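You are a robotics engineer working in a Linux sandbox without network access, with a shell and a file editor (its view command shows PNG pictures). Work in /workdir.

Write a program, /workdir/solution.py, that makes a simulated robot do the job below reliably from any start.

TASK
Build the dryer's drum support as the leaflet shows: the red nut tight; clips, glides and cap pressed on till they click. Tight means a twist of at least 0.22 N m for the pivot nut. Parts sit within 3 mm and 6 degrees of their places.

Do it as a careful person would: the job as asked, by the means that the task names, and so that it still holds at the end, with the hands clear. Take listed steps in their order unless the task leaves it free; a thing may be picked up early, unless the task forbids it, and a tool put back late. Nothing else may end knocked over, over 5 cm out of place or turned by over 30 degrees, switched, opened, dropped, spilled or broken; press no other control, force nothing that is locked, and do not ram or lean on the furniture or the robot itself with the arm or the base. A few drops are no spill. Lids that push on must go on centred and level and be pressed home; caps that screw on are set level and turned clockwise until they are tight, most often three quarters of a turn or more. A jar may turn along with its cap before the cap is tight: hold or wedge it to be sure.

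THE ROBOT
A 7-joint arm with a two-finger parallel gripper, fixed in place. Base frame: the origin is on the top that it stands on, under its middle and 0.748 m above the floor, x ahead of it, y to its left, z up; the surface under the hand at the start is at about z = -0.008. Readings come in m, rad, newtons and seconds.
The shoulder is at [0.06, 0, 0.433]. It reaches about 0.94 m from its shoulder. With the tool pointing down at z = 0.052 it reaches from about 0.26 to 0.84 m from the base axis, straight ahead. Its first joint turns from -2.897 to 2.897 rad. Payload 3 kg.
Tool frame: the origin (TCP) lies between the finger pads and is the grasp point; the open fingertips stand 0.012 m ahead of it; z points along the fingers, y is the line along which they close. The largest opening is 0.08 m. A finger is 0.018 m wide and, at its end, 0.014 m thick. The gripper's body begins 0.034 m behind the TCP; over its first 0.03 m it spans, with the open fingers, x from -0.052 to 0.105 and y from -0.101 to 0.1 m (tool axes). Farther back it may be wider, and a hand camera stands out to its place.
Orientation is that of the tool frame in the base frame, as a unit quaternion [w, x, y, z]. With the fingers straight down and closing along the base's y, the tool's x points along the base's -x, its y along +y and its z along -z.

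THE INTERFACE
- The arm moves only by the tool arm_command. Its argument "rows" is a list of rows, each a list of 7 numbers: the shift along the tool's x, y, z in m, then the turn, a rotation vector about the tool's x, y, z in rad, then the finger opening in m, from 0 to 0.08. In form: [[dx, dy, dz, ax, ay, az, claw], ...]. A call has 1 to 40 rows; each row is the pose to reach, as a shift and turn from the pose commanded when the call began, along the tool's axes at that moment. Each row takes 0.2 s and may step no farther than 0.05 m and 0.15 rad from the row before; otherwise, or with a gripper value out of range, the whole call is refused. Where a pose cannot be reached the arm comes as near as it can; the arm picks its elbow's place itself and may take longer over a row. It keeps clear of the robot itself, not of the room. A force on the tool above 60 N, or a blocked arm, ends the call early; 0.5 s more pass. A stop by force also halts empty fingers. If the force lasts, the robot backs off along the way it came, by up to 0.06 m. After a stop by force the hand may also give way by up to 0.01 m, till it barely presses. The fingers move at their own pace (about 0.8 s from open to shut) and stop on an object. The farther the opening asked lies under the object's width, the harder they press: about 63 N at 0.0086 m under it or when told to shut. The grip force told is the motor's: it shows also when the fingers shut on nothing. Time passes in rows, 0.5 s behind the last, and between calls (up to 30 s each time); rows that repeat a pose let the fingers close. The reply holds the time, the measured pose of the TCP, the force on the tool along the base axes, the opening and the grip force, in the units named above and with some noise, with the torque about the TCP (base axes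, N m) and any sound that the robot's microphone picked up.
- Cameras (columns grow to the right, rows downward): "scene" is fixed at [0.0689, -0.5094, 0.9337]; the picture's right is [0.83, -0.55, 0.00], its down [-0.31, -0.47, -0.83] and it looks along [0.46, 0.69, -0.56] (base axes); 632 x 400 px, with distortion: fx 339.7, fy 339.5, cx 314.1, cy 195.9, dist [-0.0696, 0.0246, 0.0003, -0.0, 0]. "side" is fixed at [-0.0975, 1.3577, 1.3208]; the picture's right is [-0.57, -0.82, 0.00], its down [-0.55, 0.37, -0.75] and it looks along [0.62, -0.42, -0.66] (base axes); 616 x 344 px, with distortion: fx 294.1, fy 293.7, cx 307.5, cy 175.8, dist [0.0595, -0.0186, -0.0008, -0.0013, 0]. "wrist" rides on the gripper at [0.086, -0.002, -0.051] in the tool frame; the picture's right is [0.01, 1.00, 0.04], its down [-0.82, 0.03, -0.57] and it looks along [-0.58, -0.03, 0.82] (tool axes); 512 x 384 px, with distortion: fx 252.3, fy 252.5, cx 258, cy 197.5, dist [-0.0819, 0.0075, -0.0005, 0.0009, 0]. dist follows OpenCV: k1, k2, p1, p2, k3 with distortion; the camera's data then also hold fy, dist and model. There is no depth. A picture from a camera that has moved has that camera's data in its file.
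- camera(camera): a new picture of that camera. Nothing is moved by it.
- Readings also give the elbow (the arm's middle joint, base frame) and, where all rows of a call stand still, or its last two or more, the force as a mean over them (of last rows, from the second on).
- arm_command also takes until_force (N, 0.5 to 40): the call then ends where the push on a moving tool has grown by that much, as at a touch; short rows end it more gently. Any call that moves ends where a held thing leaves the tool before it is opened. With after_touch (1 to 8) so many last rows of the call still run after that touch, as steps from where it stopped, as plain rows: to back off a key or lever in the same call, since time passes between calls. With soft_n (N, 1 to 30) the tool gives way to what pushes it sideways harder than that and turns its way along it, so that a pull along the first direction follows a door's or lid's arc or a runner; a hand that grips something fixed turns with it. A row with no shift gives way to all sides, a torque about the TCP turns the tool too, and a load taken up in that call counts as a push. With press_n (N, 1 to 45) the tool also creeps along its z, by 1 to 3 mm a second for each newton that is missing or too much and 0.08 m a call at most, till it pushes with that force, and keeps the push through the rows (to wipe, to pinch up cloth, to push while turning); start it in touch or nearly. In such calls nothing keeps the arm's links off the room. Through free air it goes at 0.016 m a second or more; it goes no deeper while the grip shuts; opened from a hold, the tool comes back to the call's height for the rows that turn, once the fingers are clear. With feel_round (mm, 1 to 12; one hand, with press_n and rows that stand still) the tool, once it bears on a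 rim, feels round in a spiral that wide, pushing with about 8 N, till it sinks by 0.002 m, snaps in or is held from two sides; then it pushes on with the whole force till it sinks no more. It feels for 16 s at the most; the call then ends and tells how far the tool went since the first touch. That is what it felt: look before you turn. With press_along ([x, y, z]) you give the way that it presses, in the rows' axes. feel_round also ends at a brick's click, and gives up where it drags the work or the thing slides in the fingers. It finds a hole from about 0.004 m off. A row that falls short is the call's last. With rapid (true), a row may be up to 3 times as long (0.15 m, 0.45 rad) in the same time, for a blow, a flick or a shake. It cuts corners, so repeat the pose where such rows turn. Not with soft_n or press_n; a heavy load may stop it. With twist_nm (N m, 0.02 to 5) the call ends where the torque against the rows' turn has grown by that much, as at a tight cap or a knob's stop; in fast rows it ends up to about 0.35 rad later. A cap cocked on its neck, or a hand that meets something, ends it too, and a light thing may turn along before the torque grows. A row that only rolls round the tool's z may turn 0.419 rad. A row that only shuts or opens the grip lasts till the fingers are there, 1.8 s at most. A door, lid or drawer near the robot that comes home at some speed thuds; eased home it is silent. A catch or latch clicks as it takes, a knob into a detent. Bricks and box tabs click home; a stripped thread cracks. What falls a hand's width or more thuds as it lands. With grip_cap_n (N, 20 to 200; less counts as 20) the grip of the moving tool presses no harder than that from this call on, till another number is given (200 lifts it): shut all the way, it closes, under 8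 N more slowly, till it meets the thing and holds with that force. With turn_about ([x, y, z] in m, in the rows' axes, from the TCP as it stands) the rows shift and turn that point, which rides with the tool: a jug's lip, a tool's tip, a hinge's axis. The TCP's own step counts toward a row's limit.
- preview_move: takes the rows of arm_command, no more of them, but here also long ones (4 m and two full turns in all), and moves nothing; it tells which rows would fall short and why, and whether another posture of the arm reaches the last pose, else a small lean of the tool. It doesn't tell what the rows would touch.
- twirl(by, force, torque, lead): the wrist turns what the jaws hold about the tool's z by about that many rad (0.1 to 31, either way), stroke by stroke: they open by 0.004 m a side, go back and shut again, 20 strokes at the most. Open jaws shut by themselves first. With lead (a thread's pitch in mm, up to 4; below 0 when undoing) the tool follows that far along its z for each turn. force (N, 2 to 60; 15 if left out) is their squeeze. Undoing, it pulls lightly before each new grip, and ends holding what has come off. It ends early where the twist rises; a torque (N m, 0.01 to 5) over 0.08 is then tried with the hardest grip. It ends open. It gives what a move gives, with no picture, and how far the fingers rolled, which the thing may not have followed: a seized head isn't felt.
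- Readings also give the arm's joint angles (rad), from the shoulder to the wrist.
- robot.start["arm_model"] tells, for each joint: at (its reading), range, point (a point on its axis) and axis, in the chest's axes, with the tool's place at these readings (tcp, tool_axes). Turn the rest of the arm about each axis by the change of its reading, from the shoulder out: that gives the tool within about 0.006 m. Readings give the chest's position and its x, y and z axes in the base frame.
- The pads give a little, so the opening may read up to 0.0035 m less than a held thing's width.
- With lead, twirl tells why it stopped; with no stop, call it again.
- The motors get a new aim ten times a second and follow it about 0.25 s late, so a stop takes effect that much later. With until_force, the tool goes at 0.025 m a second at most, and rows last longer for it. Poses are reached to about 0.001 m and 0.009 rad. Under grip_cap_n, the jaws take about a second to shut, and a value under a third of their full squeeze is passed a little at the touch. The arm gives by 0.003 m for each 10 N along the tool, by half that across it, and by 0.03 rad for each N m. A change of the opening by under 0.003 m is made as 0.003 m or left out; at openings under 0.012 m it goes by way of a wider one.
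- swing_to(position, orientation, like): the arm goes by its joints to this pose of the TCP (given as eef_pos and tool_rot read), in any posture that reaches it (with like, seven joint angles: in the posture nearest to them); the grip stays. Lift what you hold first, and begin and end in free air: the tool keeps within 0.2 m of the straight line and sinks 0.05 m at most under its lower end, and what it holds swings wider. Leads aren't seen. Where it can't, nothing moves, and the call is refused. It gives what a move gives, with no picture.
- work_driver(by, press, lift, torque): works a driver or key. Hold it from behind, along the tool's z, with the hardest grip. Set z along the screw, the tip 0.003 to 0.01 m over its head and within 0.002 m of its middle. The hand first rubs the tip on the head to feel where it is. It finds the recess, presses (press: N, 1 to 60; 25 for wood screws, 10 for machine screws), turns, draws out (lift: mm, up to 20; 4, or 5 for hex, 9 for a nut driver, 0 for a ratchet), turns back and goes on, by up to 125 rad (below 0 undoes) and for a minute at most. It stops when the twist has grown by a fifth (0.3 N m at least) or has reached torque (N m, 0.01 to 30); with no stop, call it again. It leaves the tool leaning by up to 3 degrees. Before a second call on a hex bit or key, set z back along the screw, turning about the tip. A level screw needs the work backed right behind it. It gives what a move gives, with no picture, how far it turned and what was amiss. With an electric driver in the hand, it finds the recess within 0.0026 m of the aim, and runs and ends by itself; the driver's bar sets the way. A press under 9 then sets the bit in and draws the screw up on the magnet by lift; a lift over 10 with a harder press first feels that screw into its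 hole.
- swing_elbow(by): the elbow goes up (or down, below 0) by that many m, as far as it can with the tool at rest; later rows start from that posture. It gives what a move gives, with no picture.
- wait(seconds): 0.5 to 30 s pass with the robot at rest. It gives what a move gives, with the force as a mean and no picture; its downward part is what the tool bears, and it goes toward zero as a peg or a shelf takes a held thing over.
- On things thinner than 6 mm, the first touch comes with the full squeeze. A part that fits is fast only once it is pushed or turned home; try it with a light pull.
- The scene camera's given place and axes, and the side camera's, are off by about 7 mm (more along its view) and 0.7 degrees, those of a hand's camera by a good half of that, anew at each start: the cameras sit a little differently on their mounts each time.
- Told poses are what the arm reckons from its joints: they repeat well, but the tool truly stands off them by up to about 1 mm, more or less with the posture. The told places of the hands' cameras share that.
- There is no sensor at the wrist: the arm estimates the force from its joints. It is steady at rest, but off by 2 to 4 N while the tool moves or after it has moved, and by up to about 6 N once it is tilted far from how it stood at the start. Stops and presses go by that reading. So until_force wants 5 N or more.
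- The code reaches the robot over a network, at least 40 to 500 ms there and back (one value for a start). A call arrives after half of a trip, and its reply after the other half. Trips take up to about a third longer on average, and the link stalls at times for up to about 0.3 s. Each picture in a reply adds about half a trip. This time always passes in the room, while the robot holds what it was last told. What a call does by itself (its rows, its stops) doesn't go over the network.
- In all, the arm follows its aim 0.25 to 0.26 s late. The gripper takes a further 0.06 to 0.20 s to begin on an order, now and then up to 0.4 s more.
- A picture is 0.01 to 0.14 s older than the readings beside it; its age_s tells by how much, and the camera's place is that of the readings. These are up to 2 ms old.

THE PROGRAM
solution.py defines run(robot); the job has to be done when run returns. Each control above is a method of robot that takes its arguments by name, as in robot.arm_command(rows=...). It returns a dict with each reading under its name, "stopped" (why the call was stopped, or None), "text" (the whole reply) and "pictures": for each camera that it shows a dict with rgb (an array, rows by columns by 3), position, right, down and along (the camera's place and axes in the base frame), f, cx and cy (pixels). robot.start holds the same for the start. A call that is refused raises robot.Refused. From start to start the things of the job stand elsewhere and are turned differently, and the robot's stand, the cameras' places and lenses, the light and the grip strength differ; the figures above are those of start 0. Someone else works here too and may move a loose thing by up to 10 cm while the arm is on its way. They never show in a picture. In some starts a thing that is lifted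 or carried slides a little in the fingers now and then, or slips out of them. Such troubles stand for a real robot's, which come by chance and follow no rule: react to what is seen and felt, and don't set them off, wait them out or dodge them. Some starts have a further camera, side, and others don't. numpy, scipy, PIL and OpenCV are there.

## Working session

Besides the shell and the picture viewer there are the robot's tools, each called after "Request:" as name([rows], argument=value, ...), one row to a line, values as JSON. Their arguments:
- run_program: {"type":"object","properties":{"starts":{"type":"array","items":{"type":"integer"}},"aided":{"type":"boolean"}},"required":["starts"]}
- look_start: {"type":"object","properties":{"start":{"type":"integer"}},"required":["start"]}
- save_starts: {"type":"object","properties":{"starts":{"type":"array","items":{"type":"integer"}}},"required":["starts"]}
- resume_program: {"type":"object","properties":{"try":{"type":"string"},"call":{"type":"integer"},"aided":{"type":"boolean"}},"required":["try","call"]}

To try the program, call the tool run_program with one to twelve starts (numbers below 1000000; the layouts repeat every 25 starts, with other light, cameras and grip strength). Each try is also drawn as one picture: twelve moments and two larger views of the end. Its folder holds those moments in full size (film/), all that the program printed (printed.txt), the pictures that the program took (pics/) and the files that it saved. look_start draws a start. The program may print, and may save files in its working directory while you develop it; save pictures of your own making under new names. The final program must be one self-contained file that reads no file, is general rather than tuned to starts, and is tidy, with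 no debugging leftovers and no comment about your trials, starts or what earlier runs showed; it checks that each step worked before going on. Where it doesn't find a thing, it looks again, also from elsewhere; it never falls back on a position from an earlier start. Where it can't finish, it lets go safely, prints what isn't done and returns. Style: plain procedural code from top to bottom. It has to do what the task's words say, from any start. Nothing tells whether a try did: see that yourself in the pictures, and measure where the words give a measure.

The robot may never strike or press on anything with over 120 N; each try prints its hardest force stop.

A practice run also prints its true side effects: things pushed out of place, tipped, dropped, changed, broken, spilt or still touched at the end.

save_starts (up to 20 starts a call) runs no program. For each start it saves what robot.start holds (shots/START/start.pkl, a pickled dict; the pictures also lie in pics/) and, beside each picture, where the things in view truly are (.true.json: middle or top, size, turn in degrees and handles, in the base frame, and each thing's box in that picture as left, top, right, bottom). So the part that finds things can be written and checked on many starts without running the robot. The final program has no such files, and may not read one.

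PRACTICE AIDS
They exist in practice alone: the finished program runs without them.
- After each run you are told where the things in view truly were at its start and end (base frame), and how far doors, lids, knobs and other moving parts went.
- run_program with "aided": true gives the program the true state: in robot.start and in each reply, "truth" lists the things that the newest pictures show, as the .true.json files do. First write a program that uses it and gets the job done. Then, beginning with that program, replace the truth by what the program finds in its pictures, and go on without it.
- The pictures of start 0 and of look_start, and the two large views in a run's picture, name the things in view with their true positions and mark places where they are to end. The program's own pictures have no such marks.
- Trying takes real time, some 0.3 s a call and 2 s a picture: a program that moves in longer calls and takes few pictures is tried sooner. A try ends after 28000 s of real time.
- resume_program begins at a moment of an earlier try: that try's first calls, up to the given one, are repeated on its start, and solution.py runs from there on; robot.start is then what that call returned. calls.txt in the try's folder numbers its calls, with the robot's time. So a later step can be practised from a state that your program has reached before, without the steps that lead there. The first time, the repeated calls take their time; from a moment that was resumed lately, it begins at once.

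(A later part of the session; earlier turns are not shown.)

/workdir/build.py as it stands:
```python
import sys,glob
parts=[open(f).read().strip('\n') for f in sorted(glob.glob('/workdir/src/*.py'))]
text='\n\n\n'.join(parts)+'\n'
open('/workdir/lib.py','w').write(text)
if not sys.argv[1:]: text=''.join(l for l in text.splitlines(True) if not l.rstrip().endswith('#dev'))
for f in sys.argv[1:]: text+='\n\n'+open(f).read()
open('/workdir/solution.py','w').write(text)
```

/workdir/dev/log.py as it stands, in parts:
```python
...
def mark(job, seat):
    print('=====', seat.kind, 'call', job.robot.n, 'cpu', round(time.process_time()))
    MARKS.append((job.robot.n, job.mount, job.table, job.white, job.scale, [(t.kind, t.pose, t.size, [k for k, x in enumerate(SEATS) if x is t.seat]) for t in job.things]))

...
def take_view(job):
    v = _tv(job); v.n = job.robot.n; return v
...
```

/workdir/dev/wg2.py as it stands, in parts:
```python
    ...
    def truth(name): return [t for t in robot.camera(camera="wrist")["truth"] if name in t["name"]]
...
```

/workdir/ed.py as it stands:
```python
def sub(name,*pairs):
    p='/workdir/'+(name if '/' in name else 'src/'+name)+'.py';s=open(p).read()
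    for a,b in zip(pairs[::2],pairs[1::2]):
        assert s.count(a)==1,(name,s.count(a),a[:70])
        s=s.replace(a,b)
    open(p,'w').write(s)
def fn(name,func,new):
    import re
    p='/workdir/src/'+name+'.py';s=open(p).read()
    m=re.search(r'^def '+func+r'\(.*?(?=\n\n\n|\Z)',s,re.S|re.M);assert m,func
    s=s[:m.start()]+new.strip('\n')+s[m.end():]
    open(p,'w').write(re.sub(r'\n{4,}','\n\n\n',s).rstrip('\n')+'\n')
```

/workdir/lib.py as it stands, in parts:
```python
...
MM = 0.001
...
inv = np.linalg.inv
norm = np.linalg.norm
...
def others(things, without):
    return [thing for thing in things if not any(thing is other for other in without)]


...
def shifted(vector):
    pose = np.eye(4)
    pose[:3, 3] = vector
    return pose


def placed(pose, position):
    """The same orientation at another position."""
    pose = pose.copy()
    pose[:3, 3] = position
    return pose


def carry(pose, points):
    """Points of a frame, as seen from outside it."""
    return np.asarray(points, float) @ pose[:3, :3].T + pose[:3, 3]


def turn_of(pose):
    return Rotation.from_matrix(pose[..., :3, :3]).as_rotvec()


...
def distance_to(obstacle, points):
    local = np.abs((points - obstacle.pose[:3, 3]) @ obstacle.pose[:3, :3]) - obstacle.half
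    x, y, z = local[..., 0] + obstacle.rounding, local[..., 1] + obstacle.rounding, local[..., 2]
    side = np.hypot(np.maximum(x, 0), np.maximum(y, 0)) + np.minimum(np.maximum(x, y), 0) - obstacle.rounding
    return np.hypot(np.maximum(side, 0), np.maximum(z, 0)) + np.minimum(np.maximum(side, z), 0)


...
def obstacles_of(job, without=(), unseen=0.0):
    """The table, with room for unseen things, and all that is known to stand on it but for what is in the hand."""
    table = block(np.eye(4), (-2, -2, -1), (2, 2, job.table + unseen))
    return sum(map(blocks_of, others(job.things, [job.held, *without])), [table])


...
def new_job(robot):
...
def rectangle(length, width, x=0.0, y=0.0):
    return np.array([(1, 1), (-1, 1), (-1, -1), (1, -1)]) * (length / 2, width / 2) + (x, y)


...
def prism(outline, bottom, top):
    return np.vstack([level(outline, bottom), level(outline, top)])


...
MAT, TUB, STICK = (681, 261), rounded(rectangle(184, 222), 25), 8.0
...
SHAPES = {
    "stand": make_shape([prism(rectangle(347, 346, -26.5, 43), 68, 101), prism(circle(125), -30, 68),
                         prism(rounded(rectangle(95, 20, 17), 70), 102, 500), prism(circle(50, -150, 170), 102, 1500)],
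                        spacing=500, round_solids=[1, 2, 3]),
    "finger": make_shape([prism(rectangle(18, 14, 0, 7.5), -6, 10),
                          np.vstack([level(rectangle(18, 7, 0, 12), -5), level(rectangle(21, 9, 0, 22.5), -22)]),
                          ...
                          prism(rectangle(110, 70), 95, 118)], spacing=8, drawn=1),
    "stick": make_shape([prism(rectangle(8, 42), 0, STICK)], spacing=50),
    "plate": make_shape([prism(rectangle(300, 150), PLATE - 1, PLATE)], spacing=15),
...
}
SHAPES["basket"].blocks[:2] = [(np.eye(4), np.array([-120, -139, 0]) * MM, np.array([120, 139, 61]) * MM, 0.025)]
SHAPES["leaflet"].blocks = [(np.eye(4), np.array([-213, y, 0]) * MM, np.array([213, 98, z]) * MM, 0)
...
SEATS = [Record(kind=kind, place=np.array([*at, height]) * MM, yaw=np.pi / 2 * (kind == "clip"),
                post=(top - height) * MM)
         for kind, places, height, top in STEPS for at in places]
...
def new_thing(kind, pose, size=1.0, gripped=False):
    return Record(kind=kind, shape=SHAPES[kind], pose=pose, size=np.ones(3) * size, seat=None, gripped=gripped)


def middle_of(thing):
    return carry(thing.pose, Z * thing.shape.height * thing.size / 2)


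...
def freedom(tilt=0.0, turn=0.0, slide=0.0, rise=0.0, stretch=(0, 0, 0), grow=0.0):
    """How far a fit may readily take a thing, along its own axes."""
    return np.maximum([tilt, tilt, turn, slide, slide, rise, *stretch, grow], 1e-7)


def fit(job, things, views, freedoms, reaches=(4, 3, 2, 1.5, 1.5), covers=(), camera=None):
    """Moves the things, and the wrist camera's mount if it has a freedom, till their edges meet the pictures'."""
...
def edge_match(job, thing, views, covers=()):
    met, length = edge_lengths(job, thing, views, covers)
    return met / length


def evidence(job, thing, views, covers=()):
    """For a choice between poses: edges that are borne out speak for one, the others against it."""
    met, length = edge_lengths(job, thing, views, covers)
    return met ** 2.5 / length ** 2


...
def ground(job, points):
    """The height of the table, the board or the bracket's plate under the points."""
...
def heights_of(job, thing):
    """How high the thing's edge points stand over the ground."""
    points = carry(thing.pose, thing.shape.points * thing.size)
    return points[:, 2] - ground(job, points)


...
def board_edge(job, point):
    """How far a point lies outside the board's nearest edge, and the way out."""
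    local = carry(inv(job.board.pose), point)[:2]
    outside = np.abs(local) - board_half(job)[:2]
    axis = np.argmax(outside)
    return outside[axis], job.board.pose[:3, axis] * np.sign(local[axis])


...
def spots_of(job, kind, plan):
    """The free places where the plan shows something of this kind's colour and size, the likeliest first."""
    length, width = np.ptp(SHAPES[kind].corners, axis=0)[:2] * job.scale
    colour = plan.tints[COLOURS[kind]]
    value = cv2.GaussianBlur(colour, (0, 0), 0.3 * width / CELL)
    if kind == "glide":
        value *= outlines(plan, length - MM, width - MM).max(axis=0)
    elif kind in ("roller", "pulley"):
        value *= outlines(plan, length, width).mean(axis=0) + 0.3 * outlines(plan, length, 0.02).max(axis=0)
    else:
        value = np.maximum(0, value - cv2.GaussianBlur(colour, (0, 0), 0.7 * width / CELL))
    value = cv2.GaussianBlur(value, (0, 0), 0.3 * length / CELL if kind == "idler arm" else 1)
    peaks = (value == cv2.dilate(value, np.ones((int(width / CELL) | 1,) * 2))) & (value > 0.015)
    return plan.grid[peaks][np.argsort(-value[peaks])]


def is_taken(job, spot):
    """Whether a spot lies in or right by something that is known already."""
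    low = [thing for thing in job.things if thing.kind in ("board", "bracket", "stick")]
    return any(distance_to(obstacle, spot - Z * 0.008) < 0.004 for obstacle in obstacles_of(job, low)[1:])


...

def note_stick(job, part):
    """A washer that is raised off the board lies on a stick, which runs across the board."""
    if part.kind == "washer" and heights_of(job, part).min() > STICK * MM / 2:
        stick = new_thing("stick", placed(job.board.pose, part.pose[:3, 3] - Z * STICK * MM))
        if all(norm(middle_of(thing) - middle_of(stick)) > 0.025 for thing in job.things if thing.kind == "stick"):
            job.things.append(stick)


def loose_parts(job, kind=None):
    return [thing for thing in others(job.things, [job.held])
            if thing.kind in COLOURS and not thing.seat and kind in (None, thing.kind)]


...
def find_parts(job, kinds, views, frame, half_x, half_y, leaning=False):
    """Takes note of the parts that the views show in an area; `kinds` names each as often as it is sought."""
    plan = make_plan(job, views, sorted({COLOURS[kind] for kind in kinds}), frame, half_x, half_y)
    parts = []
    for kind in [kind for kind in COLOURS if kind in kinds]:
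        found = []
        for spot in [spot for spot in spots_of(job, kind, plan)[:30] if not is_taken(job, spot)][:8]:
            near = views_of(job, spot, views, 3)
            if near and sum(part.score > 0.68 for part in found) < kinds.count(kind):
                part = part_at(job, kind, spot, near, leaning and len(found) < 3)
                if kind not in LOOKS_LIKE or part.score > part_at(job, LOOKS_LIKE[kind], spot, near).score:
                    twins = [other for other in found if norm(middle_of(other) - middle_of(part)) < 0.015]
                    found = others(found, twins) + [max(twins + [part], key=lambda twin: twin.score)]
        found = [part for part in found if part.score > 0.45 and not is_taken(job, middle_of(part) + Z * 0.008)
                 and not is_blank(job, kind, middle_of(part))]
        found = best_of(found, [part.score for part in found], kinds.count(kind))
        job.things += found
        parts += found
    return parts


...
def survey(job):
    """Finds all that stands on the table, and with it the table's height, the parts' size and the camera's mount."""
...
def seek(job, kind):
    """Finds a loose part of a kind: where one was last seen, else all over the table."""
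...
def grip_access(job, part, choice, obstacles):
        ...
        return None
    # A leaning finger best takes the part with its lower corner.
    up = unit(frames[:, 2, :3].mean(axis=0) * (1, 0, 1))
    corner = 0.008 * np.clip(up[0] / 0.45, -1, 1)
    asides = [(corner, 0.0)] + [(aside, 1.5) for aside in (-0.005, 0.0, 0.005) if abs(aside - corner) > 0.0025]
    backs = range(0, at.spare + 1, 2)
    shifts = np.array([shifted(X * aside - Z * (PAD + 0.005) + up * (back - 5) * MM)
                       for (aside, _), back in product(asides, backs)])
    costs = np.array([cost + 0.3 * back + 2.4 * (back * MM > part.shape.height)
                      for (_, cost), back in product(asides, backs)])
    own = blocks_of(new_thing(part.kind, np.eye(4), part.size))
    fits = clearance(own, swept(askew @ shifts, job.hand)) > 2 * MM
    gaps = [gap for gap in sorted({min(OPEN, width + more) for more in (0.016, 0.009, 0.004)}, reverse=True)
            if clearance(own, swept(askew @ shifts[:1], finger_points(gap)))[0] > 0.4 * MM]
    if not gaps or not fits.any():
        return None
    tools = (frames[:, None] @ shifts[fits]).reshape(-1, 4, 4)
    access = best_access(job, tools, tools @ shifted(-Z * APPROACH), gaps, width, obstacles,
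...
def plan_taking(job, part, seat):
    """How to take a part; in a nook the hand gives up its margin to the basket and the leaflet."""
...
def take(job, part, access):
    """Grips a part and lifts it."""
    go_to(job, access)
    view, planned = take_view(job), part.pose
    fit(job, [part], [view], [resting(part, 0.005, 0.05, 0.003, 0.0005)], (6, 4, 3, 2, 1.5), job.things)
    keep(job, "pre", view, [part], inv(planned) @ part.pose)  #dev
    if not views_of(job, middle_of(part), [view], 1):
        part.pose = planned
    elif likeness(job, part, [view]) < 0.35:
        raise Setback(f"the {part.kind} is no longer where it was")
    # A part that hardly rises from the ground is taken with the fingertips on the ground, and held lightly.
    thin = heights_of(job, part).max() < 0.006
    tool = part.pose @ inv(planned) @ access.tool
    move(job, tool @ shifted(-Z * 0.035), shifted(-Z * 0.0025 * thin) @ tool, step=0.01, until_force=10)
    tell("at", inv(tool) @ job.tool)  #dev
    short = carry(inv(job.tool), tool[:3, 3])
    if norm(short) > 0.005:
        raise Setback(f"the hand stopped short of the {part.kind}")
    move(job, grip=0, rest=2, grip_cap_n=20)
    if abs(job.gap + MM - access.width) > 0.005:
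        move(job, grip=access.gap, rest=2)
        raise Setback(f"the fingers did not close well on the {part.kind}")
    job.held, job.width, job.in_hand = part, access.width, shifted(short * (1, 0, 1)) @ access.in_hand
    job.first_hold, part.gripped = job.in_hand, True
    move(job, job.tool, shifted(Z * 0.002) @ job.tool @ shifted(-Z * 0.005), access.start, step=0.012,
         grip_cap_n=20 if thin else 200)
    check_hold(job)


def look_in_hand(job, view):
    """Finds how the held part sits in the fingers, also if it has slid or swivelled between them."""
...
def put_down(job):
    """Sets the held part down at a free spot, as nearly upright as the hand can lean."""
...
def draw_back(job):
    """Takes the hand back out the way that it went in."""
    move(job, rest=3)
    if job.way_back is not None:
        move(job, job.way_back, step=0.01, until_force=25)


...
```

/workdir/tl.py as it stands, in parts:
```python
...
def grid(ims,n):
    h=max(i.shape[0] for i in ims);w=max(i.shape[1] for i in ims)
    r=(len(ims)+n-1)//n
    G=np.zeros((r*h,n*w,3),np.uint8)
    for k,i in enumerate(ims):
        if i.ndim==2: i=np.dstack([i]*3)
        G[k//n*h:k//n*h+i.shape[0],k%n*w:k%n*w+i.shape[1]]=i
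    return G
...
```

```bash
cd /workdir && cat > e1.py <<'E'
from ed import *
sub('31_models','''prism(rectangle(8, 42), 0, STICK)], spacing=50)''','''prism(rectangle(8, 32), 0, STICK)], spacing=1.5)''',
'''SHAPES["basket"].blocks[:2] =''','''# The room behind the robot is never looked at, so the arm keeps out of it.
SHAPES["stand"].blocks.append((np.eye(4), np.array([-1, -1, 0]), np.array([-0.12, 1, 0.5]), 0))
SHAPES["stick"].blocks = [(np.eye(4), np.array([-5, -17, 0]) * MM, np.array([5, 17, STICK]) * MM, 0)]
SHAPES["basket"].blocks[:2] =''')
fn('55_parts','note_stick','''
def sticks_under(job, part):
    return [thing for thing in job.things
            if thing.kind == "stick" and part.kind == "washer" and norm(middle_of(thing) - middle_of(part)) < 0.018]


def note_stick(job, part, views=()):
    """A washer that is raised off the board lies on a stick, which runs across the board.

    Till close views show where it ends, the stick is taken to be longer than it is.
    """
    if part.kind == "washer" and heights_of(job, part).min() > STICK * MM / 2:
        job.things = others(job.things, sticks_under(job, part))
        under = placed(job.board.pose, (*part.pose[:2, 3], ground(job, part.pose[:3, 3])))
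        guesses = [new_thing("stick", under @ shifted((0.003 * x, 0.005 * y, 0)))
                   for x, y in product((-1, 0, 1), repeat=2)]
        for guess in guesses:
            fit(job, [guess], views, [freedom(slide=0.003)], (4, 3, 2, 1.5), job.things)
        stick = max(guesses, key=lambda guess: evidence(job, guess, views, job.things))
        seen = edge_match(job, stick, views, job.things) > 0.35
        views and print("   stick", ((inv(under) @ stick.pose)[:2, 3] * 1e3).round(1), round(edge_match(job, stick, views, job.things), 2))  #dev
        job.things.append(stick if seen else new_thing("stick", under, (1, 1.25, 1)))
''')
sub('55_parts','''    low = [thing for thing in job.things if thing.kind in ("board", "bracket", "stick")]
    return any(distance_to(obstacle, spot - Z * 0.008) < 0.004 for obstacle in obstacles_of(job, low)[1:])''',
'''    low = [thing for thing in job.things if thing.kind in ("board", "bracket", "stick")]
    return any(distance_to(obstacle, spot - Z * 0.008) < 0.004 for obstacle in obstacles_of(job, low)[1:])''')
sub('58_survey','''    note_stick(job, part)
    return part''','''    note_stick(job, part, views)
    return part''')
sub('60_plan','''cost + 0.3 * back + 2.4 * (back * MM > part.shape.height)
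                      for (_, cost), back in product(asides, backs)])''','''cost + back * (1.2 if part.kind == "washer" else 0.3)
                      for (_, cost), back in product(asides, backs)])''')
sub('70_handle','''    tool = part.pose @ inv(planned) @ access.tool
''','''    tool = part.pose @ inv(planned) @ access.tool
    # The finger that meets a washer first is to push it further onto its stick, not off it.
    for stick in sticks_under(job, part):
        overhang = np.clip(carry(inv(stick.pose), middle_of(part))[0], -0.003, 0.003)
        tool = tool @ shifted(-Y * 0.4 * overhang * (stick.pose[:3, 0] @ tool[:3, 1]))
''')
E
python3 e1.py && cat dev/log.py && cat dev/wg2.py && python3 - <<'E'
from tl import *
import numpy as np
m=[]
for s in range(25):
    T=truth(s); 
    if s==0: print(type(T), list(T)[:3] if isinstance(T,dict) else T[:2])
    break
E
```

```text
import pickle, time, re as _re
class Logged:
    def __init__(self, robot):
        self.r = robot; self.start = robot.start; self.Refused = robot.Refused; self.log = []; self.n = 0
        self.truth = robot.start.get('truth'); self.loud = True
    def __getattr__(self, name):
        def call(**k):
            self.n += 1
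            try: r = getattr(self.r, name)(**k)
            except self.Refused as e:
                self.log.append((name, k, str(e))); print('#', self.n, name, 'REFUSED', e); raise
            if 'truth' in r: self.truth = r['truth']
            c = dict(r); c['pictures'] = {n: {a: b for a, b in p.items() if a != 'rgb'} for n, p in (r.get('pictures') or {}).items()}
            self.log.append((name, k, c))
            if name != 'camera' and (name != 'swing_to' or r['stopped']) and self.loud:
                t = ' | '.join(l for l in r['text'].split('\n') if l and not _re.match('mean force|time_s|eef_pos|tool_rot|wrist_|finger_gap|grip_force|joint|elbow|chest', l))
                o = {a: b for a, b in k.items() if a not in ('rows', 'like', 'position', 'orientation')}
                if t or 'press_n' in o or r.get('finger_gap') != self.__dict__.get('g'): self.g = r.get('finger_gap'); o.pop('press_along', 0); print('#', self.n, name[:5], *o.values(), *([r['wrist_force'], r['finger_gap'], r['grip_force']] if 'eef_pos' in r else []), t.replace('the force on the tool changed by as much as was asked; the commanded pose now lies on the row\'s line, as far along as the tool got','TOUCH')[:400])
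            return r
        return call
    def save(self):
        s = dict(self.start); s['pictures'] = {n: {a: b for a, b in p.items() if a != 'rgb'} for n, p in s['pictures'].items()}
        pickle.dump((s, self.log), open('log.pkl', 'wb'))
        pickle.dump(KEEP, open('keep.pkl', 'wb')); pickle.dump(CLOSE, open('close.pkl', 'wb')); pickle.dump(MARKS, open('marks.pkl', 'wb'))
KEEP = []; MARKS = []
def tell(tag, d, *more):
    print('  ', tag, *(f'{x:.1f}' for x in d[:3, 3] * 1e3), '|', *(f'{x:.1f}' for x in np.degrees(turn_of(d))), *more)
def keep(job, tag, v, th, d):
    KEEP.append((tag, job.robot.n, v.tool, v.gap, job.mount, [(t.kind, t.pose, t.size) for t in th]))
    tell(f'{tag}@{job.robot.n}', d, f'm{edge_match(job, th[0], [v], job.things):.2f}')
def mark(job, seat):
    print('=====', seat.kind, 'call', job.robot.n, 'cpu', round(time.process_time()))
    MARKS.append((job.robot.n, job.mount, job.table, job.white, job.scale, [(t.kind, t.pose, t.size, [k for k, x in enumerate(SEATS) if x is t.seat]) for t in job.things]))

CLOSE = []
def state(job):
    return (job.robot.n, job.mount, job.table, job.white, job.scale, [(t.kind, t.pose, t.size, [k for k, x in enumerate(SEATS) if x is t.seat]) for t in job.things])
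def restore(job, st):
    _, job.mount, job.table, job.white, job.scale, th = st
    job.things = [new_thing(k, np.array(p), np.array(s)) for k, p, s, _ in th]
    for t, x in zip(job.things, th):
        t.seat = SEATS[x[3][0]] if x[3] else None
        if t.kind in ('board', 'bracket', 'leaflet', 'basket'): setattr(job, t.kind, t)
    job.hand = hand_points(job.mount); job.unseen = 0.035
def closely(job, part, spot, views):
    CLOSE.append((state(job), part.kind, spot, [(v.n, v.gap) for v in views], part.pose))
    print(f'   close@{job.robot.n}', len(views), (middle_of(part) * 1e3).round(), part.pose[2, :3].round(2), round(part.score, 2), round(part.lead, 2))
_tv, _po, _run = take_view, put_on, run
def take_view(job):
    v = _tv(job); v.n = job.robot.n; return v
def put_on(job, seat):
    mark(job, seat); return _po(job, seat)
def run(robot):
    import sys, io, traceback
    robot = Logged(robot); real = sys.stdout; sys.stdout = buf = io.StringIO()
    try: _run(robot)
    except Exception: print('CRASH', traceback.format_exc()[-700:].replace('\n', ' | '))
    finally:
        sys.stdout = real; robot.save(); open('dev.txt', 'w').write(buf.getvalue())
        print('\n'.join(l[:110 if l[0] != 'C' else 800] for l in buf.getvalue().split('\n') if l[:1].isupper() and l != 'Setback: test.')[-900:])
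import pickle
def run(robot):
    job = new_job(robot); rng = np.random.default_rng(int(abs(job.tool[0, 3]) * 1e6)); out = []
    def truth(name): return [t for t in robot.camera(camera="wrist")["truth"] if name in t["name"]]
    T = robot.start["truth"]
    homes = [np.array(t["centre"]) for t in T if "washer" in t["name"]]
    job.table = homes[0][2] - 0.019
    along = unit(homes[0] - homes[1]); along *= np.sign(along @ -homes[0])
    def washer():
        return min(truth("washer"), key=lambda t: norm(np.array(t["centre"]) - home), default=None)
    def tool_for(c, lean, h, yaw):
        R = pointing_down(yaw, lean); up = R[2, :3]
        corner = np.array([-0.009 * np.sign(up[0]), 0, 0.012])
        p = np.array([-0.008 * np.clip(up[0] / 0.45, -1, 1), 0, 0.011])
        p = p + up * (h * MM - (p - corner) @ up)
        return placed(R, c - R[:3, :3] @ p)
    for home in homes:
        move(job, shifted(Z * (0.25 - job.tool[2, 3])) @ job.tool, grip=0.044)
        yaw = heading(along) + 0.4 * np.sign(np.cross(along, -home)[2])
        move(job, placed(pointing_down(yaw), home + Z * 0.2 - unit(home) * 0.05), step=0.04)
        move(job, placed(pointing_down(yaw), home + Z * 0.04)); w = washer()
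        for k in range(36):
            if not w or w["tilt"] > 5 or abs(w["centre"][2] - home[2]) > 0.003: break
            lean, h = np.radians(rng.choice([0, 15, 25, 40, -20])), rng.choice([3.7, 5.7, 8.3])
            off = rng.uniform(-1, 1, 3) * (0.8, 0.8, 0.5) * MM
            t = tool_for(np.array(w["centre"]) + off, lean, h, yaw)
            move(job, shifted(Z * 0.02) @ t, step=0.02); move(job, t, step=0.008, rest=1)
            before = carry(inv(job.tool), w["centre"])
            g1 = move(job, grip=0, rest=2, grip_cap_n=20)["finger_gap"]; g2 = held = None
            if abs(g1 - 0.027) < 0.005:
                g2 = move(job, job.tool, shifted(Z * 0.015) @ job.tool, step=0.008, rest=5, grip_cap_n=200)["finger_gap"]
                x = washer(); held = x and (carry(inv(job.tool), x["centre"]), x["tilt"])
                if x and g2 > 0.015: move(job, shifted(home - x["centre"] + Z * 0.0003) @ job.tool, step=0.005, rest=1)
            move(job, grip=0.044, rest=2); move(job, shifted(Z * 0.025) @ job.tool); w = washer()
            out.append((round(np.degrees(lean)), h, before, g1, g2, held, w and w["tilt"], w and np.array(w["centre"]) - home))
            pickle.dump(out, open("trials.pkl", "wb"))
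    move(job, shifted(Z * 0.1) @ job.tool); print(len(out))
<class 'list'> [{'name': 'drum support bracket', 'centre': [0.474, 0.164, 0.035], 'size': [0.291, 0.146, 0.068], 'yaw': 2.0, 'tilt': 0, 'foot_top_z': [0.001, 0.07], 'box': [297, -20, 450, 174]}, {'name': 'idler arm', 'centre': [0.455, 0.336, 0.021], 'size': [0.123, 0.027, 0.039], 'yaw': -112.0, 'tilt': 0, 'foot_top_z': [0.001, 0.04], 'box': [447, 30, 530, 98]}]
```

```bash
cd /workdir && python3 - <<'E'
from tl import *
import numpy as np
print(sorted({t['name'] for s in range(25) for t in truth(s)}))
m=[]
for s in range(25):
    T=truth(s); b=[t for t in T if 'board' in t['name'] or 'mat' in t['name']]
    if not b: continue
    b=b[0]; y=np.radians(b['yaw']); R=np.array([[np.cos(y),-np.sin(y)],[np.sin(y),np.cos(y)]])
    o=[(np.abs((np.array(t['centre'])-b['centre'])[:2]@R)-np.array(b['size'][:2])/2) for t in T if any(k in t['name'] for k in('washer','clip','cap','nut','pulley','glide','spacer','roller','arm'))]
    m.append(np.max(o,axis=0))
print(np.max(m,axis=0), len(m))
E
```

```text
['axle cap', 'brass spacer', 'drum glide', 'drum roller', 'drum support bracket', 'drum support leaflet', 'fiber washer', 'green work board', 'idler arm', 'idler pulley', 'pivot nut', 'triangle clip']
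[0.04368935 0.05375562] 14
```

```bash
cd /workdir && cat > e1.py <<'E'
from ed import *
sub('55_parts','''    """The free places where the plan shows something of this kind's colour and size, the likeliest first."""''',
'''    """The places near the board where the plan shows something of this kind's colour and size, the likeliest first."""''',
'''    return plan.grid[peaks][np.argsort(-value[peaks])]''',
'''    return [spot for spot in plan.grid[peaks][np.argsort(-value[peaks])[:30]] if board_edge(job, spot)[0] < 0.25]''',
'''spots_of(job, kind, plan)[:30] if''','''spots_of(job, kind, plan) if''')
E
python3 e1.py && grep -n "spots_of" src/* && cat > dev/wonly.py <<'E'
def _run(robot):
    job = new_job(robot); survey(job)
    for seat in [s for s in SEATS if s.kind == "washer"]:
        job.failed, job.tried = [], job.joints
        mark(job, seat)
        try:
            part = next(p for p in loose_parts(job, "washer") if sticks_under(job, p)); job.last_seen = [middle_of(part)]
            part = seek(job, "washer"); access = plan_taking(job, part, seat)
            s = sticks_under(job, part)
            print("W", s and (carry(inv(s[0].pose), middle_of(part))[:2] * 1e3).round(1), s and s[0].size[1], s and round(abs(s[0].pose[:3, 0] @ access.tool[:3, 1]), 2), *access.why[:5], round(access.gap * 1e3), access.direct, end=" ")
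            take(job, part, access)
            v = take_view(job); h = job.in_hand; 
            import io, contextlib
            with contextlib.redirect_stdout(io.StringIO()): look_in_hand(job, v)
            print("\nOK", np.degrees(turn_of(job.in_hand @ inv(h))).round(), ((job.in_hand - h)[:3, 3] * 1e3).round(1))
            put_down(job); job.last_seen = []
        except (Setback, StopIteration) as e:
            print("\nSetback", e); draw_back(job)
            if job.held: put_down(job)
E
python3 build.py dev/log.py dev/wonly.py; python3 -c "import solution"
```

```text
src/55_parts.py:85:def spots_of(job, kind, plan):
src/55_parts.py:235:        for spot in [spot for spot in spots_of(job, kind, plan) if not is_taken(job, spot)][:8]:
```

Request:
run_program(starts=[214,239,202,219,220,211,51020])

```text
start 214: the program ran to its end; ended at 120 s after 55 calls; force stops 0; side effects: none; picture: runs/035_start214/film.png
truly, at the start (base frame, m): drum support bracket middle [0.452, -0.152, 0.041], turned 121.0 degrees; idler arm middle [0.599, 0.003, 0.026], turned -77.0 degrees; idler pulley middle [0.683, -0.193, 0.017], turned 102.0 degrees; brass spacer middle [0.377, 0.094, 0.012], turned 112.0 degrees; drum roller middle [0.447, 0.127, 0.021], turned -13.0 degrees; fiber washer middle [0.268, 0.075, 0.015], turned -9.0 degrees; brass spacer middle [0.354, 0.239, 0.002], turned -165.0 degrees; drum roller middle [0.322, 0.011, 0.021], turned 107.0 degrees; fiber washer middle [0.23, 0.03, 0.015], turned 137.0 degrees; pivot nut middle [0.549, -0.326, 0.005], turned 109.0 degrees; axle cap middle [0.693, -0.253, 0.014], turned -155.0 degrees; triangle clip middle [0.839, -0.154, 0.008], turned 72.0 degrees; drum glide middle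 [0.704, -0.425, 0.005], turned -122.0 degrees; triangle clip middle [0.791, -0.114, 0.006], turned 142.0 degrees; drum glide middle [0.664, -0.386, 0.004], turned -13.0 degrees; drum support leaflet middle [0.599, 0.233, 0.129], turned -37.0 degrees
truly, at the end (base frame, m): drum support bracket middle [0.452, -0.152, 0.041], turned 121.0 degrees; idler arm middle [0.599, 0.003, 0.026], turned -77.0 degrees; idler pulley middle [0.683, -0.193, 0.017], turned 102.0 degrees; brass spacer middle [0.377, 0.094, 0.012], turned 112.0 degrees; drum roller middle [0.447, 0.127, 0.021], turned -13.0 degrees; fiber washer middle [0.51, 0.042, 0.007], turned 156.0 degrees; brass spacer middle [0.354, 0.239, 0.002], turned -165.0 degrees; drum roller middle [0.322, 0.011, 0.021], turned 107.0 degrees; fiber washer middle [0.673, -0.087, 0.007], turned 113.0 degrees; pivot nut middle [0.549, -0.326, 0.005], turned 109.0 degrees; axle cap middle [0.693, -0.253, 0.014], turned -155.0 degrees; triangle clip middle [0.839, -0.154, 0.008], turned 72.0 degrees; drum glide middle [0.704, -0.425, 0.005], turned -122.0 degrees; triangle clip middle [0.791, -0.114, 0.006], turned 142.0 degrees; drum glide middle [0.664, -0.386, 0.004], turned -13.0 degrees; green work board middle [0.526, -0.085, 0.005], turned -38.0 degrees
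W [3.4 1.8] 0.999999999999242 0.92 0 0 0 [-0. -0.  6.] room 14 44 True # 29 arm_c [1.4, 1.5, 0.5] 0.0441 0.1 
OK [ 0. -0. -0.] [-0.2  0.5 -0.1]
W [1.7 1.3] 0.9999999999995264 0.93 -5 0 0 [ 1. -0.  6.] room 12 44 True # 44 arm_c [0.9, 0.6, 0.5] 0.0433 0.0
OK [ 0.  2. -0.] [-0.6  0.2 -0.8]

start 239: the program ran to its end; ended at 122 s after 66 calls; force stops 0; side effects: none; picture: runs/035_start239/film.png
truly, at the start (base frame, m): drum support bracket middle [0.452, -0.152, 0.041], turned 121.0 degrees; idler arm middle [0.599, 0.003, 0.026], turned -77.0 degrees; idler pulley middle [0.683, -0.193, 0.017], turned 102.0 degrees; brass spacer middle [0.377, 0.094, 0.012], turned 112.0 degrees; drum roller middle [0.447, 0.127, 0.021], turned -13.0 degrees; fiber washer middle [0.268, 0.075, 0.015], turned -9.0 degrees; brass spacer middle [0.354, 0.239, 0.002], turned -165.0 degrees; drum roller middle [0.322, 0.011, 0.021], turned 107.0 degrees; fiber washer middle [0.23, 0.03, 0.015], turned 137.0 degrees; pivot nut middle [0.549, -0.326, 0.005], turned 109.0 degrees; axle cap middle [0.693, -0.253, 0.014], turned -155.0 degrees; triangle clip middle [0.839, -0.153, 0.008], turned 67.0 degrees; drum glide middle [0.704, -0.425, 0.005], turned -122.0 degrees; triangle clip middle [0.791, -0.113, 0.006], turned 145.0 degrees; drum glide middle [0.664, -0.385, 0.004], turned -26.0 degrees; green work board middle [0.526, -0.085, 0.005], turned -38.0 degrees
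truly, at the end (base frame, m): drum support bracket middle [0.452, -0.152, 0.041], turned 121.0 degrees; idler arm middle [0.599, 0.003, 0.026], turned -77.0 degrees; idler pulley middle [0.683, -0.193, 0.017], turned 102.0 degrees; brass spacer middle [0.377, 0.094, 0.012], turned 112.0 degrees; drum roller middle [0.447, 0.127, 0.021], turned -13.0 degrees; fiber washer middle [0.676, -0.087, 0.007], turned -114.0 degrees; brass spacer middle [0.354, 0.239, 0.002], turned -165.0 degrees; drum roller middle [0.322, 0.011, 0.021], turned 107.0 degrees; fiber washer middle [0.51, 0.042, 0.007], turned -72.0 degrees; pivot nut middle [0.549, -0.326, 0.005], turned 109.0 degrees; axle cap middle [0.693, -0.253, 0.014], turned -155.0 degrees; triangle clip middle [0.839, -0.153, 0.008], turned 67.0 degrees; drum glide middle [0.704, -0.425, 0.005], turned -122.0 degrees; triangle clip middle [0.791, -0.113, 0.006], turned 145.0 degrees; drum glide middle [0.664, -0.385, 0.004], turned -26.0 degrees; green work board middle [0.526, -0.085, 0.005], turned -38.0 degrees
W [1.4 1.4] 0.9999999999999987 0.93 -5 0 0 [ 1. -0.  6.] room 12 44 True # 29 arm_c [-0.3, -1.6, 0.8] 0.0441 0
OK [ 0.  0. -0.] [0.2 0.3 0.5]
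W [-0.8 -0.9] 0.9999999999997238 0.92 0 0 0 [-0. -0.  6.] room 14 44 True # 55 arm_c [2.4, 0.1, -0.1] 0.0438 0
OK [ 0.  0. -0.] [-0.2  0.4  0. ]

start 202: the program ran to its end; ended at 117 s after 54 calls; force stops 0; side effects: none; picture: runs/035_start202/film.png
truly, at the start (base frame, m): drum support bracket middle [0.424, 0.238, 0.037], turned -125.0 degrees; idler arm middle [0.596, 0.186, 0.021], turned 56.0 degrees; idler pulley middle [0.515, 0.022, 0.007], turned 43.0 degrees; brass spacer middle [0.587, 0.4, 0.006], turned -127.0 degrees; drum roller middle [0.649, 0.305, 0.016], turned 119.0 degrees; fiber washer middle [0.608, 0.469, 0.01], turned 81.0 degrees; brass spacer middle [0.708, 0.47, -0.003], turned 108.0 degrees; drum roller middle [0.455, 0.503, 0.006], turned -115.0 degrees; fiber washer middle [0.556, 0.513, 0.01], turned -128.0 degrees; pivot nut middle [0.303, 0.025, 0.009], turned -8.0 degrees; axle cap middle [0.183, 0.094, -0.001], turned -132.0 degrees; triangle clip middle [0.209, -0.071, -0.005], turned 59.0 degrees; drum glide middle [0.252, 0.039, 0.009], turned 104.0 degrees; triangle clip middle [0.364, -0.173, -0.005], turned 13.0 degrees; drum glide middle [0.193, 0.161, 0.0], turned -105.0 degrees; drum support leaflet middle [0.694, -0.051, 0.123], turned -126.0 degrees
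truly, at the end (base frame, m): drum support bracket middle [0.424, 0.238, 0.037], turned -125.0 degrees; idler arm middle [0.596, 0.186, 0.021], turned 56.0 degrees; idler pulley middle [0.515, 0.022, 0.007], turned 43.0 degrees; brass spacer middle [0.587, 0.4, 0.006], turned -127.0 degrees; drum roller middle [0.649, 0.305, 0.016], turned 119.0 degrees; fiber washer middle [0.398, -0.036, 0.002], turned -24.0 degrees; brass spacer middle [0.708, 0.47, -0.003], turned 108.0 degrees; drum roller middle [0.455, 0.503, 0.006], turned -115.0 degrees; fiber washer middle [0.318, 0.423, -0.008], turned -69.0 degrees; pivot nut middle [0.303, 0.025, 0.009], turned -8.0 degrees; axle cap middle [0.183, 0.094, -0.001], turned -132.0 degrees; triangle clip middle [0.209, -0.071, -0.005], turned 59.0 degrees; drum glide middle [0.252, 0.039, 0.009], turned 104.0 degrees; triangle clip middle [0.364, -0.173, -0.005], turned 13.0 degrees; drum glide middle [0.193, 0.161, 0.0], turned -105.0 degrees; green work board middle [0.462, 0.211, -0.001], turned -125.0 degrees
truly, parts that move: brown carton left wall turns from 90 (shut) to 0 (open) degrees: 2 at the start, 2 to 2 on the way, 2 at the end
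W [2.2 2.5] 0.9999999999998581 0.94 0 0 0 [-0. -0.  6.] room 15 45 True # 28 arm_c [0.6, 0.9, -0.3] 0.045 0.2 
OK [-0.  0.  0.] [-0.4  0.3 -0.2]
W [-2.9 -5.3] 0.9999999999999397 1.0 0 0 0 [-0. -0.  6.] room 15 45 True # 44 arm_c [0.4, 1.9, 1.0] 0.0456 0.0
OK [-0.  1. -0.] [-0.3  0.3  0.1]

start 219: the program ran to its end; ended at 111 s after 55 calls; force stops 0; side effects: none; picture: runs/035_start219/film.png
truly, at the start (base frame, m): drum support bracket middle [0.432, -0.027, 0.043], turned -145.0 degrees; idler arm middle [0.538, -0.135, 0.028], turned 81.0 degrees; idler pulley middle [0.369, -0.266, 0.02], turned 161.0 degrees; brass spacer middle [0.836, -0.009, 0.005], turned -31.0 degrees; drum roller middle [0.646, -0.069, 0.024], turned 145.0 degrees; fiber washer middle [0.706, 0.132, 0.018], turned 7.0 degrees; brass spacer middle [0.742, 0.06, 0.015], turned -167.0 degrees; drum roller middle [0.564, 0.164, 0.024], turned -15.0 degrees; fiber washer middle [0.667, 0.184, 0.018], turned 47.0 degrees; pivot nut middle [0.292, -0.184, 0.017], turned 64.0 degrees; axle cap middle [0.133, -0.143, 0.017], turned 130.0 degrees; triangle clip middle [0.262, -0.318, 0.014], turned -89.0 degrees; drum glide middle [0.229, -0.115, 0.018], turned -50.0 degrees; triangle clip middle [0.231, -0.226, 0.014], turned 14.0 degrees; drum glide middle [0.197, -0.032, 0.008], turned -128.0 degrees; drum support leaflet middle [0.59, -0.359, 0.132], turned -146.0 degrees
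truly, at the end (base frame, m): drum support bracket middle [0.432, -0.027, 0.043], turned -145.0 degrees; idler arm middle [0.538, -0.135, 0.028], turned 81.0 degrees; idler pulley middle [0.369, -0.266, 0.02], turned 161.0 degrees; brass spacer middle [0.836, -0.009, 0.005], turned -31.0 degrees; drum roller middle [0.646, -0.069, 0.024], turned 145.0 degrees; fiber washer middle [0.639, 0.053, 0.011], turned 22.0 degrees; brass spacer middle [0.742, 0.06, 0.015], turned -167.0 degrees; drum roller middle [0.564, 0.164, 0.024], turned -15.0 degrees; fiber washer middle [0.617, 0.32, 0.001], turned 63.0 degrees; pivot nut middle [0.292, -0.184, 0.017], turned 64.0 degrees; triangle clip middle [0.262, -0.318, 0.014], turned -89.0 degrees; drum glide middle [0.229, -0.115, 0.018], turned -50.0 degrees; triangle clip middle [0.231, -0.226, 0.014], turned 14.0 degrees; drum glide middle [0.197, -0.032, 0.008], turned -128.0 degrees; orange t-shirt middle [0.944, 0.098, 0.036], its own corners (two of the hem, then the upper outer ends) [[0.879, 0.053, 0.005], [0.936, 0.097, 0.005], [1.037, 0.039, 0.005], [0.857, 0.135, 0.005]], the middle of its top edge [1.028, 0.122, 0.009], 20% lying open; wash basin middle [0.946, 0.088, 0.032], turned -59.0 degrees
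W [-3.5  2.7] 0.9999999999995951 0.97 0 0 0 [-0. -0.  6.] room 15 43 True # 28 arm_c [1.2, -0.6, 0.8] 0.043 0.
OK [-0.  1.  0.] [-0.2  0.4  0.2]
W [2.8 2.1] 0.9999999999999389 0.97 0 0 0 [ 0. -0.  6.] room 15 43 True # 45 arm_c [-0.6, -0.6, 1.8] 0.0423 0.
OK [ 0.  0. -0.] [0.  0.3 0.4]

start 220: the program ran to its end; ended at 121 s after 61 calls; force stops 0; side effects: ds washer0 was dropped, not set down; picture: runs/035_start220/film.png
truly, at the start (base frame, m): drum support bracket middle [0.466, 0.039, 0.036], turned -101.0 degrees; idler arm middle [0.577, 0.315, 0.017], turned -16.0 degrees; idler pulley middle [0.663, 0.185, 0.014], turned -6.0 degrees; brass spacer middle [0.322, 0.369, 0.0], turned 173.0 degrees; drum roller middle [0.313, 0.28, 0.018], turned -85.0 degrees; fiber washer middle [0.206, 0.198, 0.012], turned -174.0 degrees; brass spacer middle [0.195, 0.289, 0.009], turned 144.0 degrees; drum roller middle [0.29, 0.158, 0.018], turned 11.0 degrees; fiber washer middle [0.2, 0.14, 0.012], turned 22.0 degrees; pivot nut middle [0.592, 0.13, 0.011], turned -132.0 degrees; axle cap middle [0.73, 0.042, 0.011], turned 110.0 degrees; triangle clip middle [0.89, 0.057, -0.002], turned -132.0 degrees; drum glide middle [0.764, 0.097, 0.012], turned 16.0 degrees; triangle clip middle [0.771, 0.163, 0.008], turned -2.0 degrees; drum glide middle [0.697, -0.043, 0.003], turned 148.0 degrees; drum support leaflet middle [0.468, 0.506, 0.126], turned -19.0 degrees
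truly, at the end (base frame, m): drum support bracket middle [0.466, 0.039, 0.036], turned -101.0 degrees; idler arm middle [0.577, 0.315, 0.017], turned -16.0 degrees; idler pulley middle [0.663, 0.185, 0.014], turned -6.0 degrees; brass spacer middle [0.322, 0.369, 0.0], turned 173.0 degrees; drum roller middle [0.313, 0.28, 0.018], turned -85.0 degrees; fiber washer middle [0.617, 0.084, 0.005], turned 13.0 degrees; brass spacer middle [0.195, 0.289, 0.009], turned 144.0 degrees; drum roller middle [0.29, 0.158, 0.018], turned 11.0 degrees; fiber washer middle [0.428, 0.278, 0.005], turned -127.0 degrees; pivot nut middle [0.592, 0.13, 0.011], turned -132.0 degrees; axle cap middle [0.73, 0.042, 0.011], turned 110.0 degrees; triangle clip middle [0.89, 0.057, -0.002], turned -132.0 degrees; drum glide middle [0.764, 0.097, 0.012], turned 16.0 degrees; triangle clip middle [0.771, 0.163, 0.008], turned -2.0 degrees; drum glide middle [0.697, -0.043, 0.003], turned 148.0 degrees; green work board middle [0.528, 0.165, 0.002], turned -12.0 degrees

W [-2.6 -0.9] 0.9999999999987145 0.21 -15 0 0 [ 4. -0. 10.] room 14 43 True # 51 arm_c [-0.7, 1.4, -0.6] 0.043
Setback the washer does not sit well in the fingers
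CRASH , line 1906, in _run |     if job.held: put_down(job) |                  ~~~~~~~~^^^^^ |   File "solution.py", line 1561, in put_down |     go_to(job, access) |     ~~~~~^^^^^^^^^^^^^ |   File "solution.py", line 1448, in go_to |     if not swing(job, access.joints, access.start): |            ~~~~~^^^^^^^^^^^^^^^^^^^^^^^^^^^^^^^^^^ |   File "solution.py", line 324, in swing |     if not (swing_once(job, like, pose) or swing_in_pieces(job, like, pose)): |             ~~~~~~~~~~^^^^^^^^^^^^^^^^^ |   File "solution.py", line 307, in swing_once |     raise Setback(f"a swing was stopped: {reply['stopped']}") | <run_path>.Setback: a swing was stopped: the held thing left the tool; the commanded pose is now the measured one |

start 211: the program ran to its end; ended at 143 s after 77 calls; force stops 0; side effects: none; picture: runs/035_start211/film.png
truly, at the start (base frame, m): drum support bracket middle [0.539, 0.03, 0.034], turned -19.0 degrees; idler arm middle [0.538, 0.19, 0.02], turned 171.0 degrees; idler pulley middle [0.666, 0.145, 0.012], turned 19.0 degrees; brass spacer middle [0.301, 0.136, 0.007], turned 148.0 degrees; drum roller middle [0.366, 0.253, 0.015], turned 152.0 degrees; fiber washer middle [0.226, 0.121, 0.01], turned 164.0 degrees; brass spacer middle [0.306, 0.266, 0.007], turned -158.0 degrees; drum roller middle [0.296, -0.024, 0.012], turned 131.0 degrees; fiber washer middle [0.213, 0.056, 0.01], turned 151.0 degrees; pivot nut middle [0.754, 0.015, 0.009], turned -104.0 degrees; axle cap middle [0.716, -0.147, 0.0], turned -7.0 degrees; triangle clip middle [0.851, -0.016, 0.006], turned 38.0 degrees; drum glide middle [0.853, -0.075, 0.01], turned -102.0 degrees; triangle clip middle [0.787, 0.091, 0.006], turned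 -38.0 degrees; drum glide middle [0.783, -0.171, 0.0], turned -98.0 degrees; drum support leaflet middle [0.725, 0.356, 0.125], turned -22.0 degrees
truly, at the end (base frame, m): drum support bracket middle [0.539, 0.03, 0.034], turned -19.0 degrees; idler arm middle [0.538, 0.19, 0.02], turned 171.0 degrees; idler pulley middle [0.666, 0.145, 0.012], turned 19.0 degrees; brass spacer middle [0.301, 0.136, 0.007], turned 148.0 degrees; drum roller middle [0.366, 0.253, 0.015], turned 152.0 degrees; fiber washer middle [0.419, -0.136, -0.006], turned 128.0 degrees; brass spacer middle [0.306, 0.266, 0.007], turned -158.0 degrees; drum roller middle [0.296, -0.024, 0.012], turned 131.0 degrees; fiber washer middle [0.538, -0.167, -0.006], turned 89.0 degrees; pivot nut middle [0.754, 0.015, 0.009], turned -104.0 degrees; drum glide middle [0.853, -0.075, 0.01], turned -102.0 degrees; triangle clip middle [0.787, 0.091, 0.006], turned -38.0 degrees; drum glide middle [0.783, -0.171, 0.0], turned -98.0 degrees; green work board middle [0.538, 0.082, 0.0], turned -14.0 degrees
W [ 0.3 -3.3] 0.9999999999994228 0.49 35 0 0 [-6. -0.  9.] room 10 42 True # 29 arm_c [1.6, -1.1, 0.6] 0.042 0
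OK [-0. -2. -0.] [ 1.2 -0.5  1.1]
W [ 2.5 -4.2] 0.9999999999997043 0.7 35 0 0 [-5. -0.  7.] room 8 42 True # 65 arm_c [0.0, -1.6, 0.5] 0.0417 0.
OK [-0. -1. -0.] [ 0.  -0.5  0.1]

start 51020: the program ran to its end; ended at 125 s after 56 calls; force stops 0; side effects: none; picture: runs/035_start51020/film.png
truly, at the start (base frame, m): drum support bracket middle [0.466, 0.039, 0.036], turned -101.0 degrees; idler arm middle [0.578, 0.324, 0.013], turned -4.0 degrees; idler pulley middle [0.663, 0.185, 0.014], turned -6.0 degrees; brass spacer middle [0.322, 0.369, 0.0], turned 173.0 degrees; drum roller middle [0.313, 0.28, 0.018], turned -85.0 degrees; fiber washer middle [0.206, 0.198, 0.012], turned -174.0 degrees; brass spacer middle [0.195, 0.289, 0.009], turned 144.0 degrees; drum roller middle [0.29, 0.158, 0.018], turned 11.0 degrees; fiber washer middle [0.2, 0.14, 0.012], turned 22.0 degrees; pivot nut middle [0.592, 0.13, 0.011], turned -132.0 degrees; axle cap middle [0.73, 0.042, 0.011], turned 110.0 degrees; triangle clip middle [0.889, 0.057, -0.002], turned -127.0 degrees; drum glide middle [0.764, 0.097, 0.012], turned 16.0 degrees; triangle clip middle [0.771, 0.163, 0.008], turned -2.0 degrees; drum glide middle [0.697, -0.043, 0.003], turned 148.0 degrees; green work board middle [0.528, 0.165, 0.002], turned -12.0 degrees
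truly, at the end (base frame, m): drum support bracket middle [0.466, 0.039, 0.036], turned -101.0 degrees; idler arm middle [0.578, 0.324, 0.013], turned -4.0 degrees; idler pulley middle [0.663, 0.185, 0.014], turned -6.0 degrees; brass spacer middle [0.322, 0.369, 0.0], turned 173.0 degrees; drum roller middle [0.313, 0.28, 0.018], turned -85.0 degrees; fiber washer middle [0.426, 0.276, 0.005], turned -127.0 degrees; brass spacer middle [0.195, 0.289, 0.009], turned 144.0 degrees; drum roller middle [0.337, 0.189, 0.018], turned 9.0 degrees; fiber washer middle [0.627, 0.051, 0.005], turned -8.0 degrees; pivot nut middle [0.592, 0.13, 0.011], turned -132.0 degrees; axle cap middle [0.73, 0.042, 0.011], turned 110.0 degrees; triangle clip middle [0.889, 0.057, -0.002], turned -127.0 degrees; drum glide middle [0.764, 0.097, 0.012], turned 16.0 degrees; triangle clip middle [0.771, 0.163, 0.008], turned -2.0 degrees; drum glide middle [0.697, -0.043, 0.003], turned 148.0 degrees; green work board middle [0.528, 0.165, 0.002], turned -12.0 degrees
W [-3.6 -0.9] 0.9999999999989987 0.21 -15 0 0 [ 4. -0. 10.] room 14 43 True # 29 arm_c [2.2, 1.4, -0.2] 0.0429
OK [-1.  7.  0.] [-4.8  0.2  2.1]
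W [4.  3.7] 1.00000000000036 0.21 -20 0 0 [ 5. -0.  8.] room 10 43 True # 45 arm_c [1.0, -0.1, -1.8] 0.0429 0.
OK [ 0. -0. -0.] [0.1 0.1 0.1]
```

```bash
cd /workdir && for s in 220 51020; do echo == $s; cut -c1-170 runs/035_start$s/dev.txt | grep -v CRASH; done; cat k1.py
```

```text
== 220
# 1 arm_c [-0.1, -0.6, -1.1] 0.08 0.1 
===== washer call 23 cpu 24
   close@27 2 [201. 140.  12.] [-0. -0.  1.] 0.89 0.84
   stick [-3.9 -3.6] 0.6
W [3.9 3.6] 0.999999999999939 0.21 -10 0 0 [ 3. -0. 10.] room 7 43 True # 28 arm_c [0.1, -0.6, -0.5] 0.043 0.0 
   pre@30 -0.1 -0.2 0.1 | 0.0 0.1 -0.1 m0.87
   at 0.5 0.0 -0.3 | 0.3 0.1 -0.1
# 32 arm_c 20 [-0.7, 0.3, 0.0] 0.0246 17.4 
# 33 arm_c 200 [-0.8, 1.4, -0.6] 0.0244 29.5 

OK [-0. -0.  0.] [-0.   0.2 -0.3]
   down [10. 10.] [0.429 0.278 0.017] 0.015
# 35 swing_to REFUSED it found no way there; nothing moved
# 45 arm_c [1.1, -0.6, 0.8] 0.0384 0.0 
===== washer call 46 cpu 31
   close@50 2 [206. 198.  12.] [-0.  0.  1.] 0.93 0.87
   stick [2.6 0.9] 0.68
W [-2.6 -0.9] 0.9999999999987145 0.21 -15 0 0 [ 4. -0. 10.] room 14 43 True # 51 arm_c [-0.7, 1.4, -0.6] 0.0435 0.1 
   pre@53 -0.1 0.1 0.1 | 0.0 0.0 -0.0 m0.89
   at -0.3 -0.8 -0.2 | 0.3 0.1 -0.0
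# 55 arm_c 20 [-0.6, 0.8, 0.9] 0.0244 17.7 

Setback the washer does not sit well in the fingers
   down [46. 32.] [0.626 0.052 0.022] 0.0054
# 61 swing [0.3, 1.4, -1.7] 0.0 21.2 stopped: the held thing left the tool; the commanded pose is now the measured one
== 51020
# 1 arm_c [-0.4, 0.1, -1.2] 0.08 0.0 
===== washer call 24 cpu 27
   close@28 2 [205. 199.  12.] [0. 0. 1.] 0.83 0.96
   stick [3.6 0.9] 0.57
W [-3.6 -0.9] 0.9999999999989987 0.21 -15 0 0 [ 4. -0. 10.] room 14 43 True # 29 arm_c [2.2, 1.4, -0.2] 0.0429 0.1 
   pre@31 0.7 -0.6 -0.0 | 0.0 0.0 -0.1 m0.88
   at -1.1 -0.0 0.7 | -0.0 -0.4 -0.2
# 33 arm_c 20 [-0.2, 1.5, -0.9] 0.0245 16.5 
# 34 arm_c 200 [-0.6, -0.1, -2.7] 0.0239 54.4 

OK [-1.  7.  0.] [-4.8  0.2  2.1]
   down [22. 22.] [0.429 0.278 0.019] 0.0111
# 39 arm_c [-0.7, 0.6, -0.1] 0.038 0.0 
===== washer call 40 cpu 32
   gone ['roller'] missing ['roller'] @ 42
   close@44 2 [201. 140.  12.] [-0.  0.  1.] 0.87 0.89
   stick [-4.  -3.7] 0.52
W [4.  3.7] 1.00000000000036 0.21 -20 0 0 [ 5. -0.  8.] room 10 43 True # 45 arm_c [1.0, -0.1, -1.8] 0.0429 0.0 
   pre@47 0.2 -0.3 0.1 | 0.0 0.1 -0.0 m0.89
   at -0.2 -0.7 0.6 | -0.5 0.0 -0.1
# 49 arm_c 20 [-0.1, -1.0, -1.4] 0.0245 16.6 
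# 50 arm_c 200 [0.9, 0.3, -3.2] 0.0241 53.2 

OK [ 0. -0. -0.] [0.1 0.1 0.1]
   down [20. 20.] [0.626 0.052 0.018] 0.0137
# 54 arm_c 7 [-0.7, 0.2, -0.3] 0.0238 52.1 stopped in row 6: TOUCH
# 55 arm_c [-0.8, 0.0, -0.5] 0.0378 0.0 
from m0 import *
import sys
job,K=kept(sys.argv[1]);ims=[]
for tag,n,v,th in K:
    if len(sys.argv)>2 and not any(a in(tag,th[0].kind,str(n)) for a in sys.argv[2:]): continue
    c=project(job,v,middle_of(th[0]));h=max(60,np.ptp(project(job,v,carry(th[0].pose,th[0].shape.corners)),axis=0).max()*.7)
    im=draw(job,v,th,np.array((c[0]-h,c[1]-h,c[0]+h,c[1]+h)),f=460,others=th,gam=.8)[::-1,::-1].copy()
    cv2.putText(im,f'{n} {tag}',(5,20),0,.6,(255,255,0),2);ims.append(im)
save('a',grid(ims,4))
```

```bash
cd /workdir; python3 -W ignore k1.py 035_start220 && cp v/a.png v/b.png; python3 -W ignore k1.py 035_start51020; python3 -c "
import cv2,numpy as np
a=cv2.imread('v/a.png');b=cv2.imread('v/b.png');cv2.imwrite('v/c.png',cv2.resize(np.vstack([b,a]),None,fx=.75,fy=.75,interpolation=cv2.INTER_AREA))"
```

```text
(no output)
```

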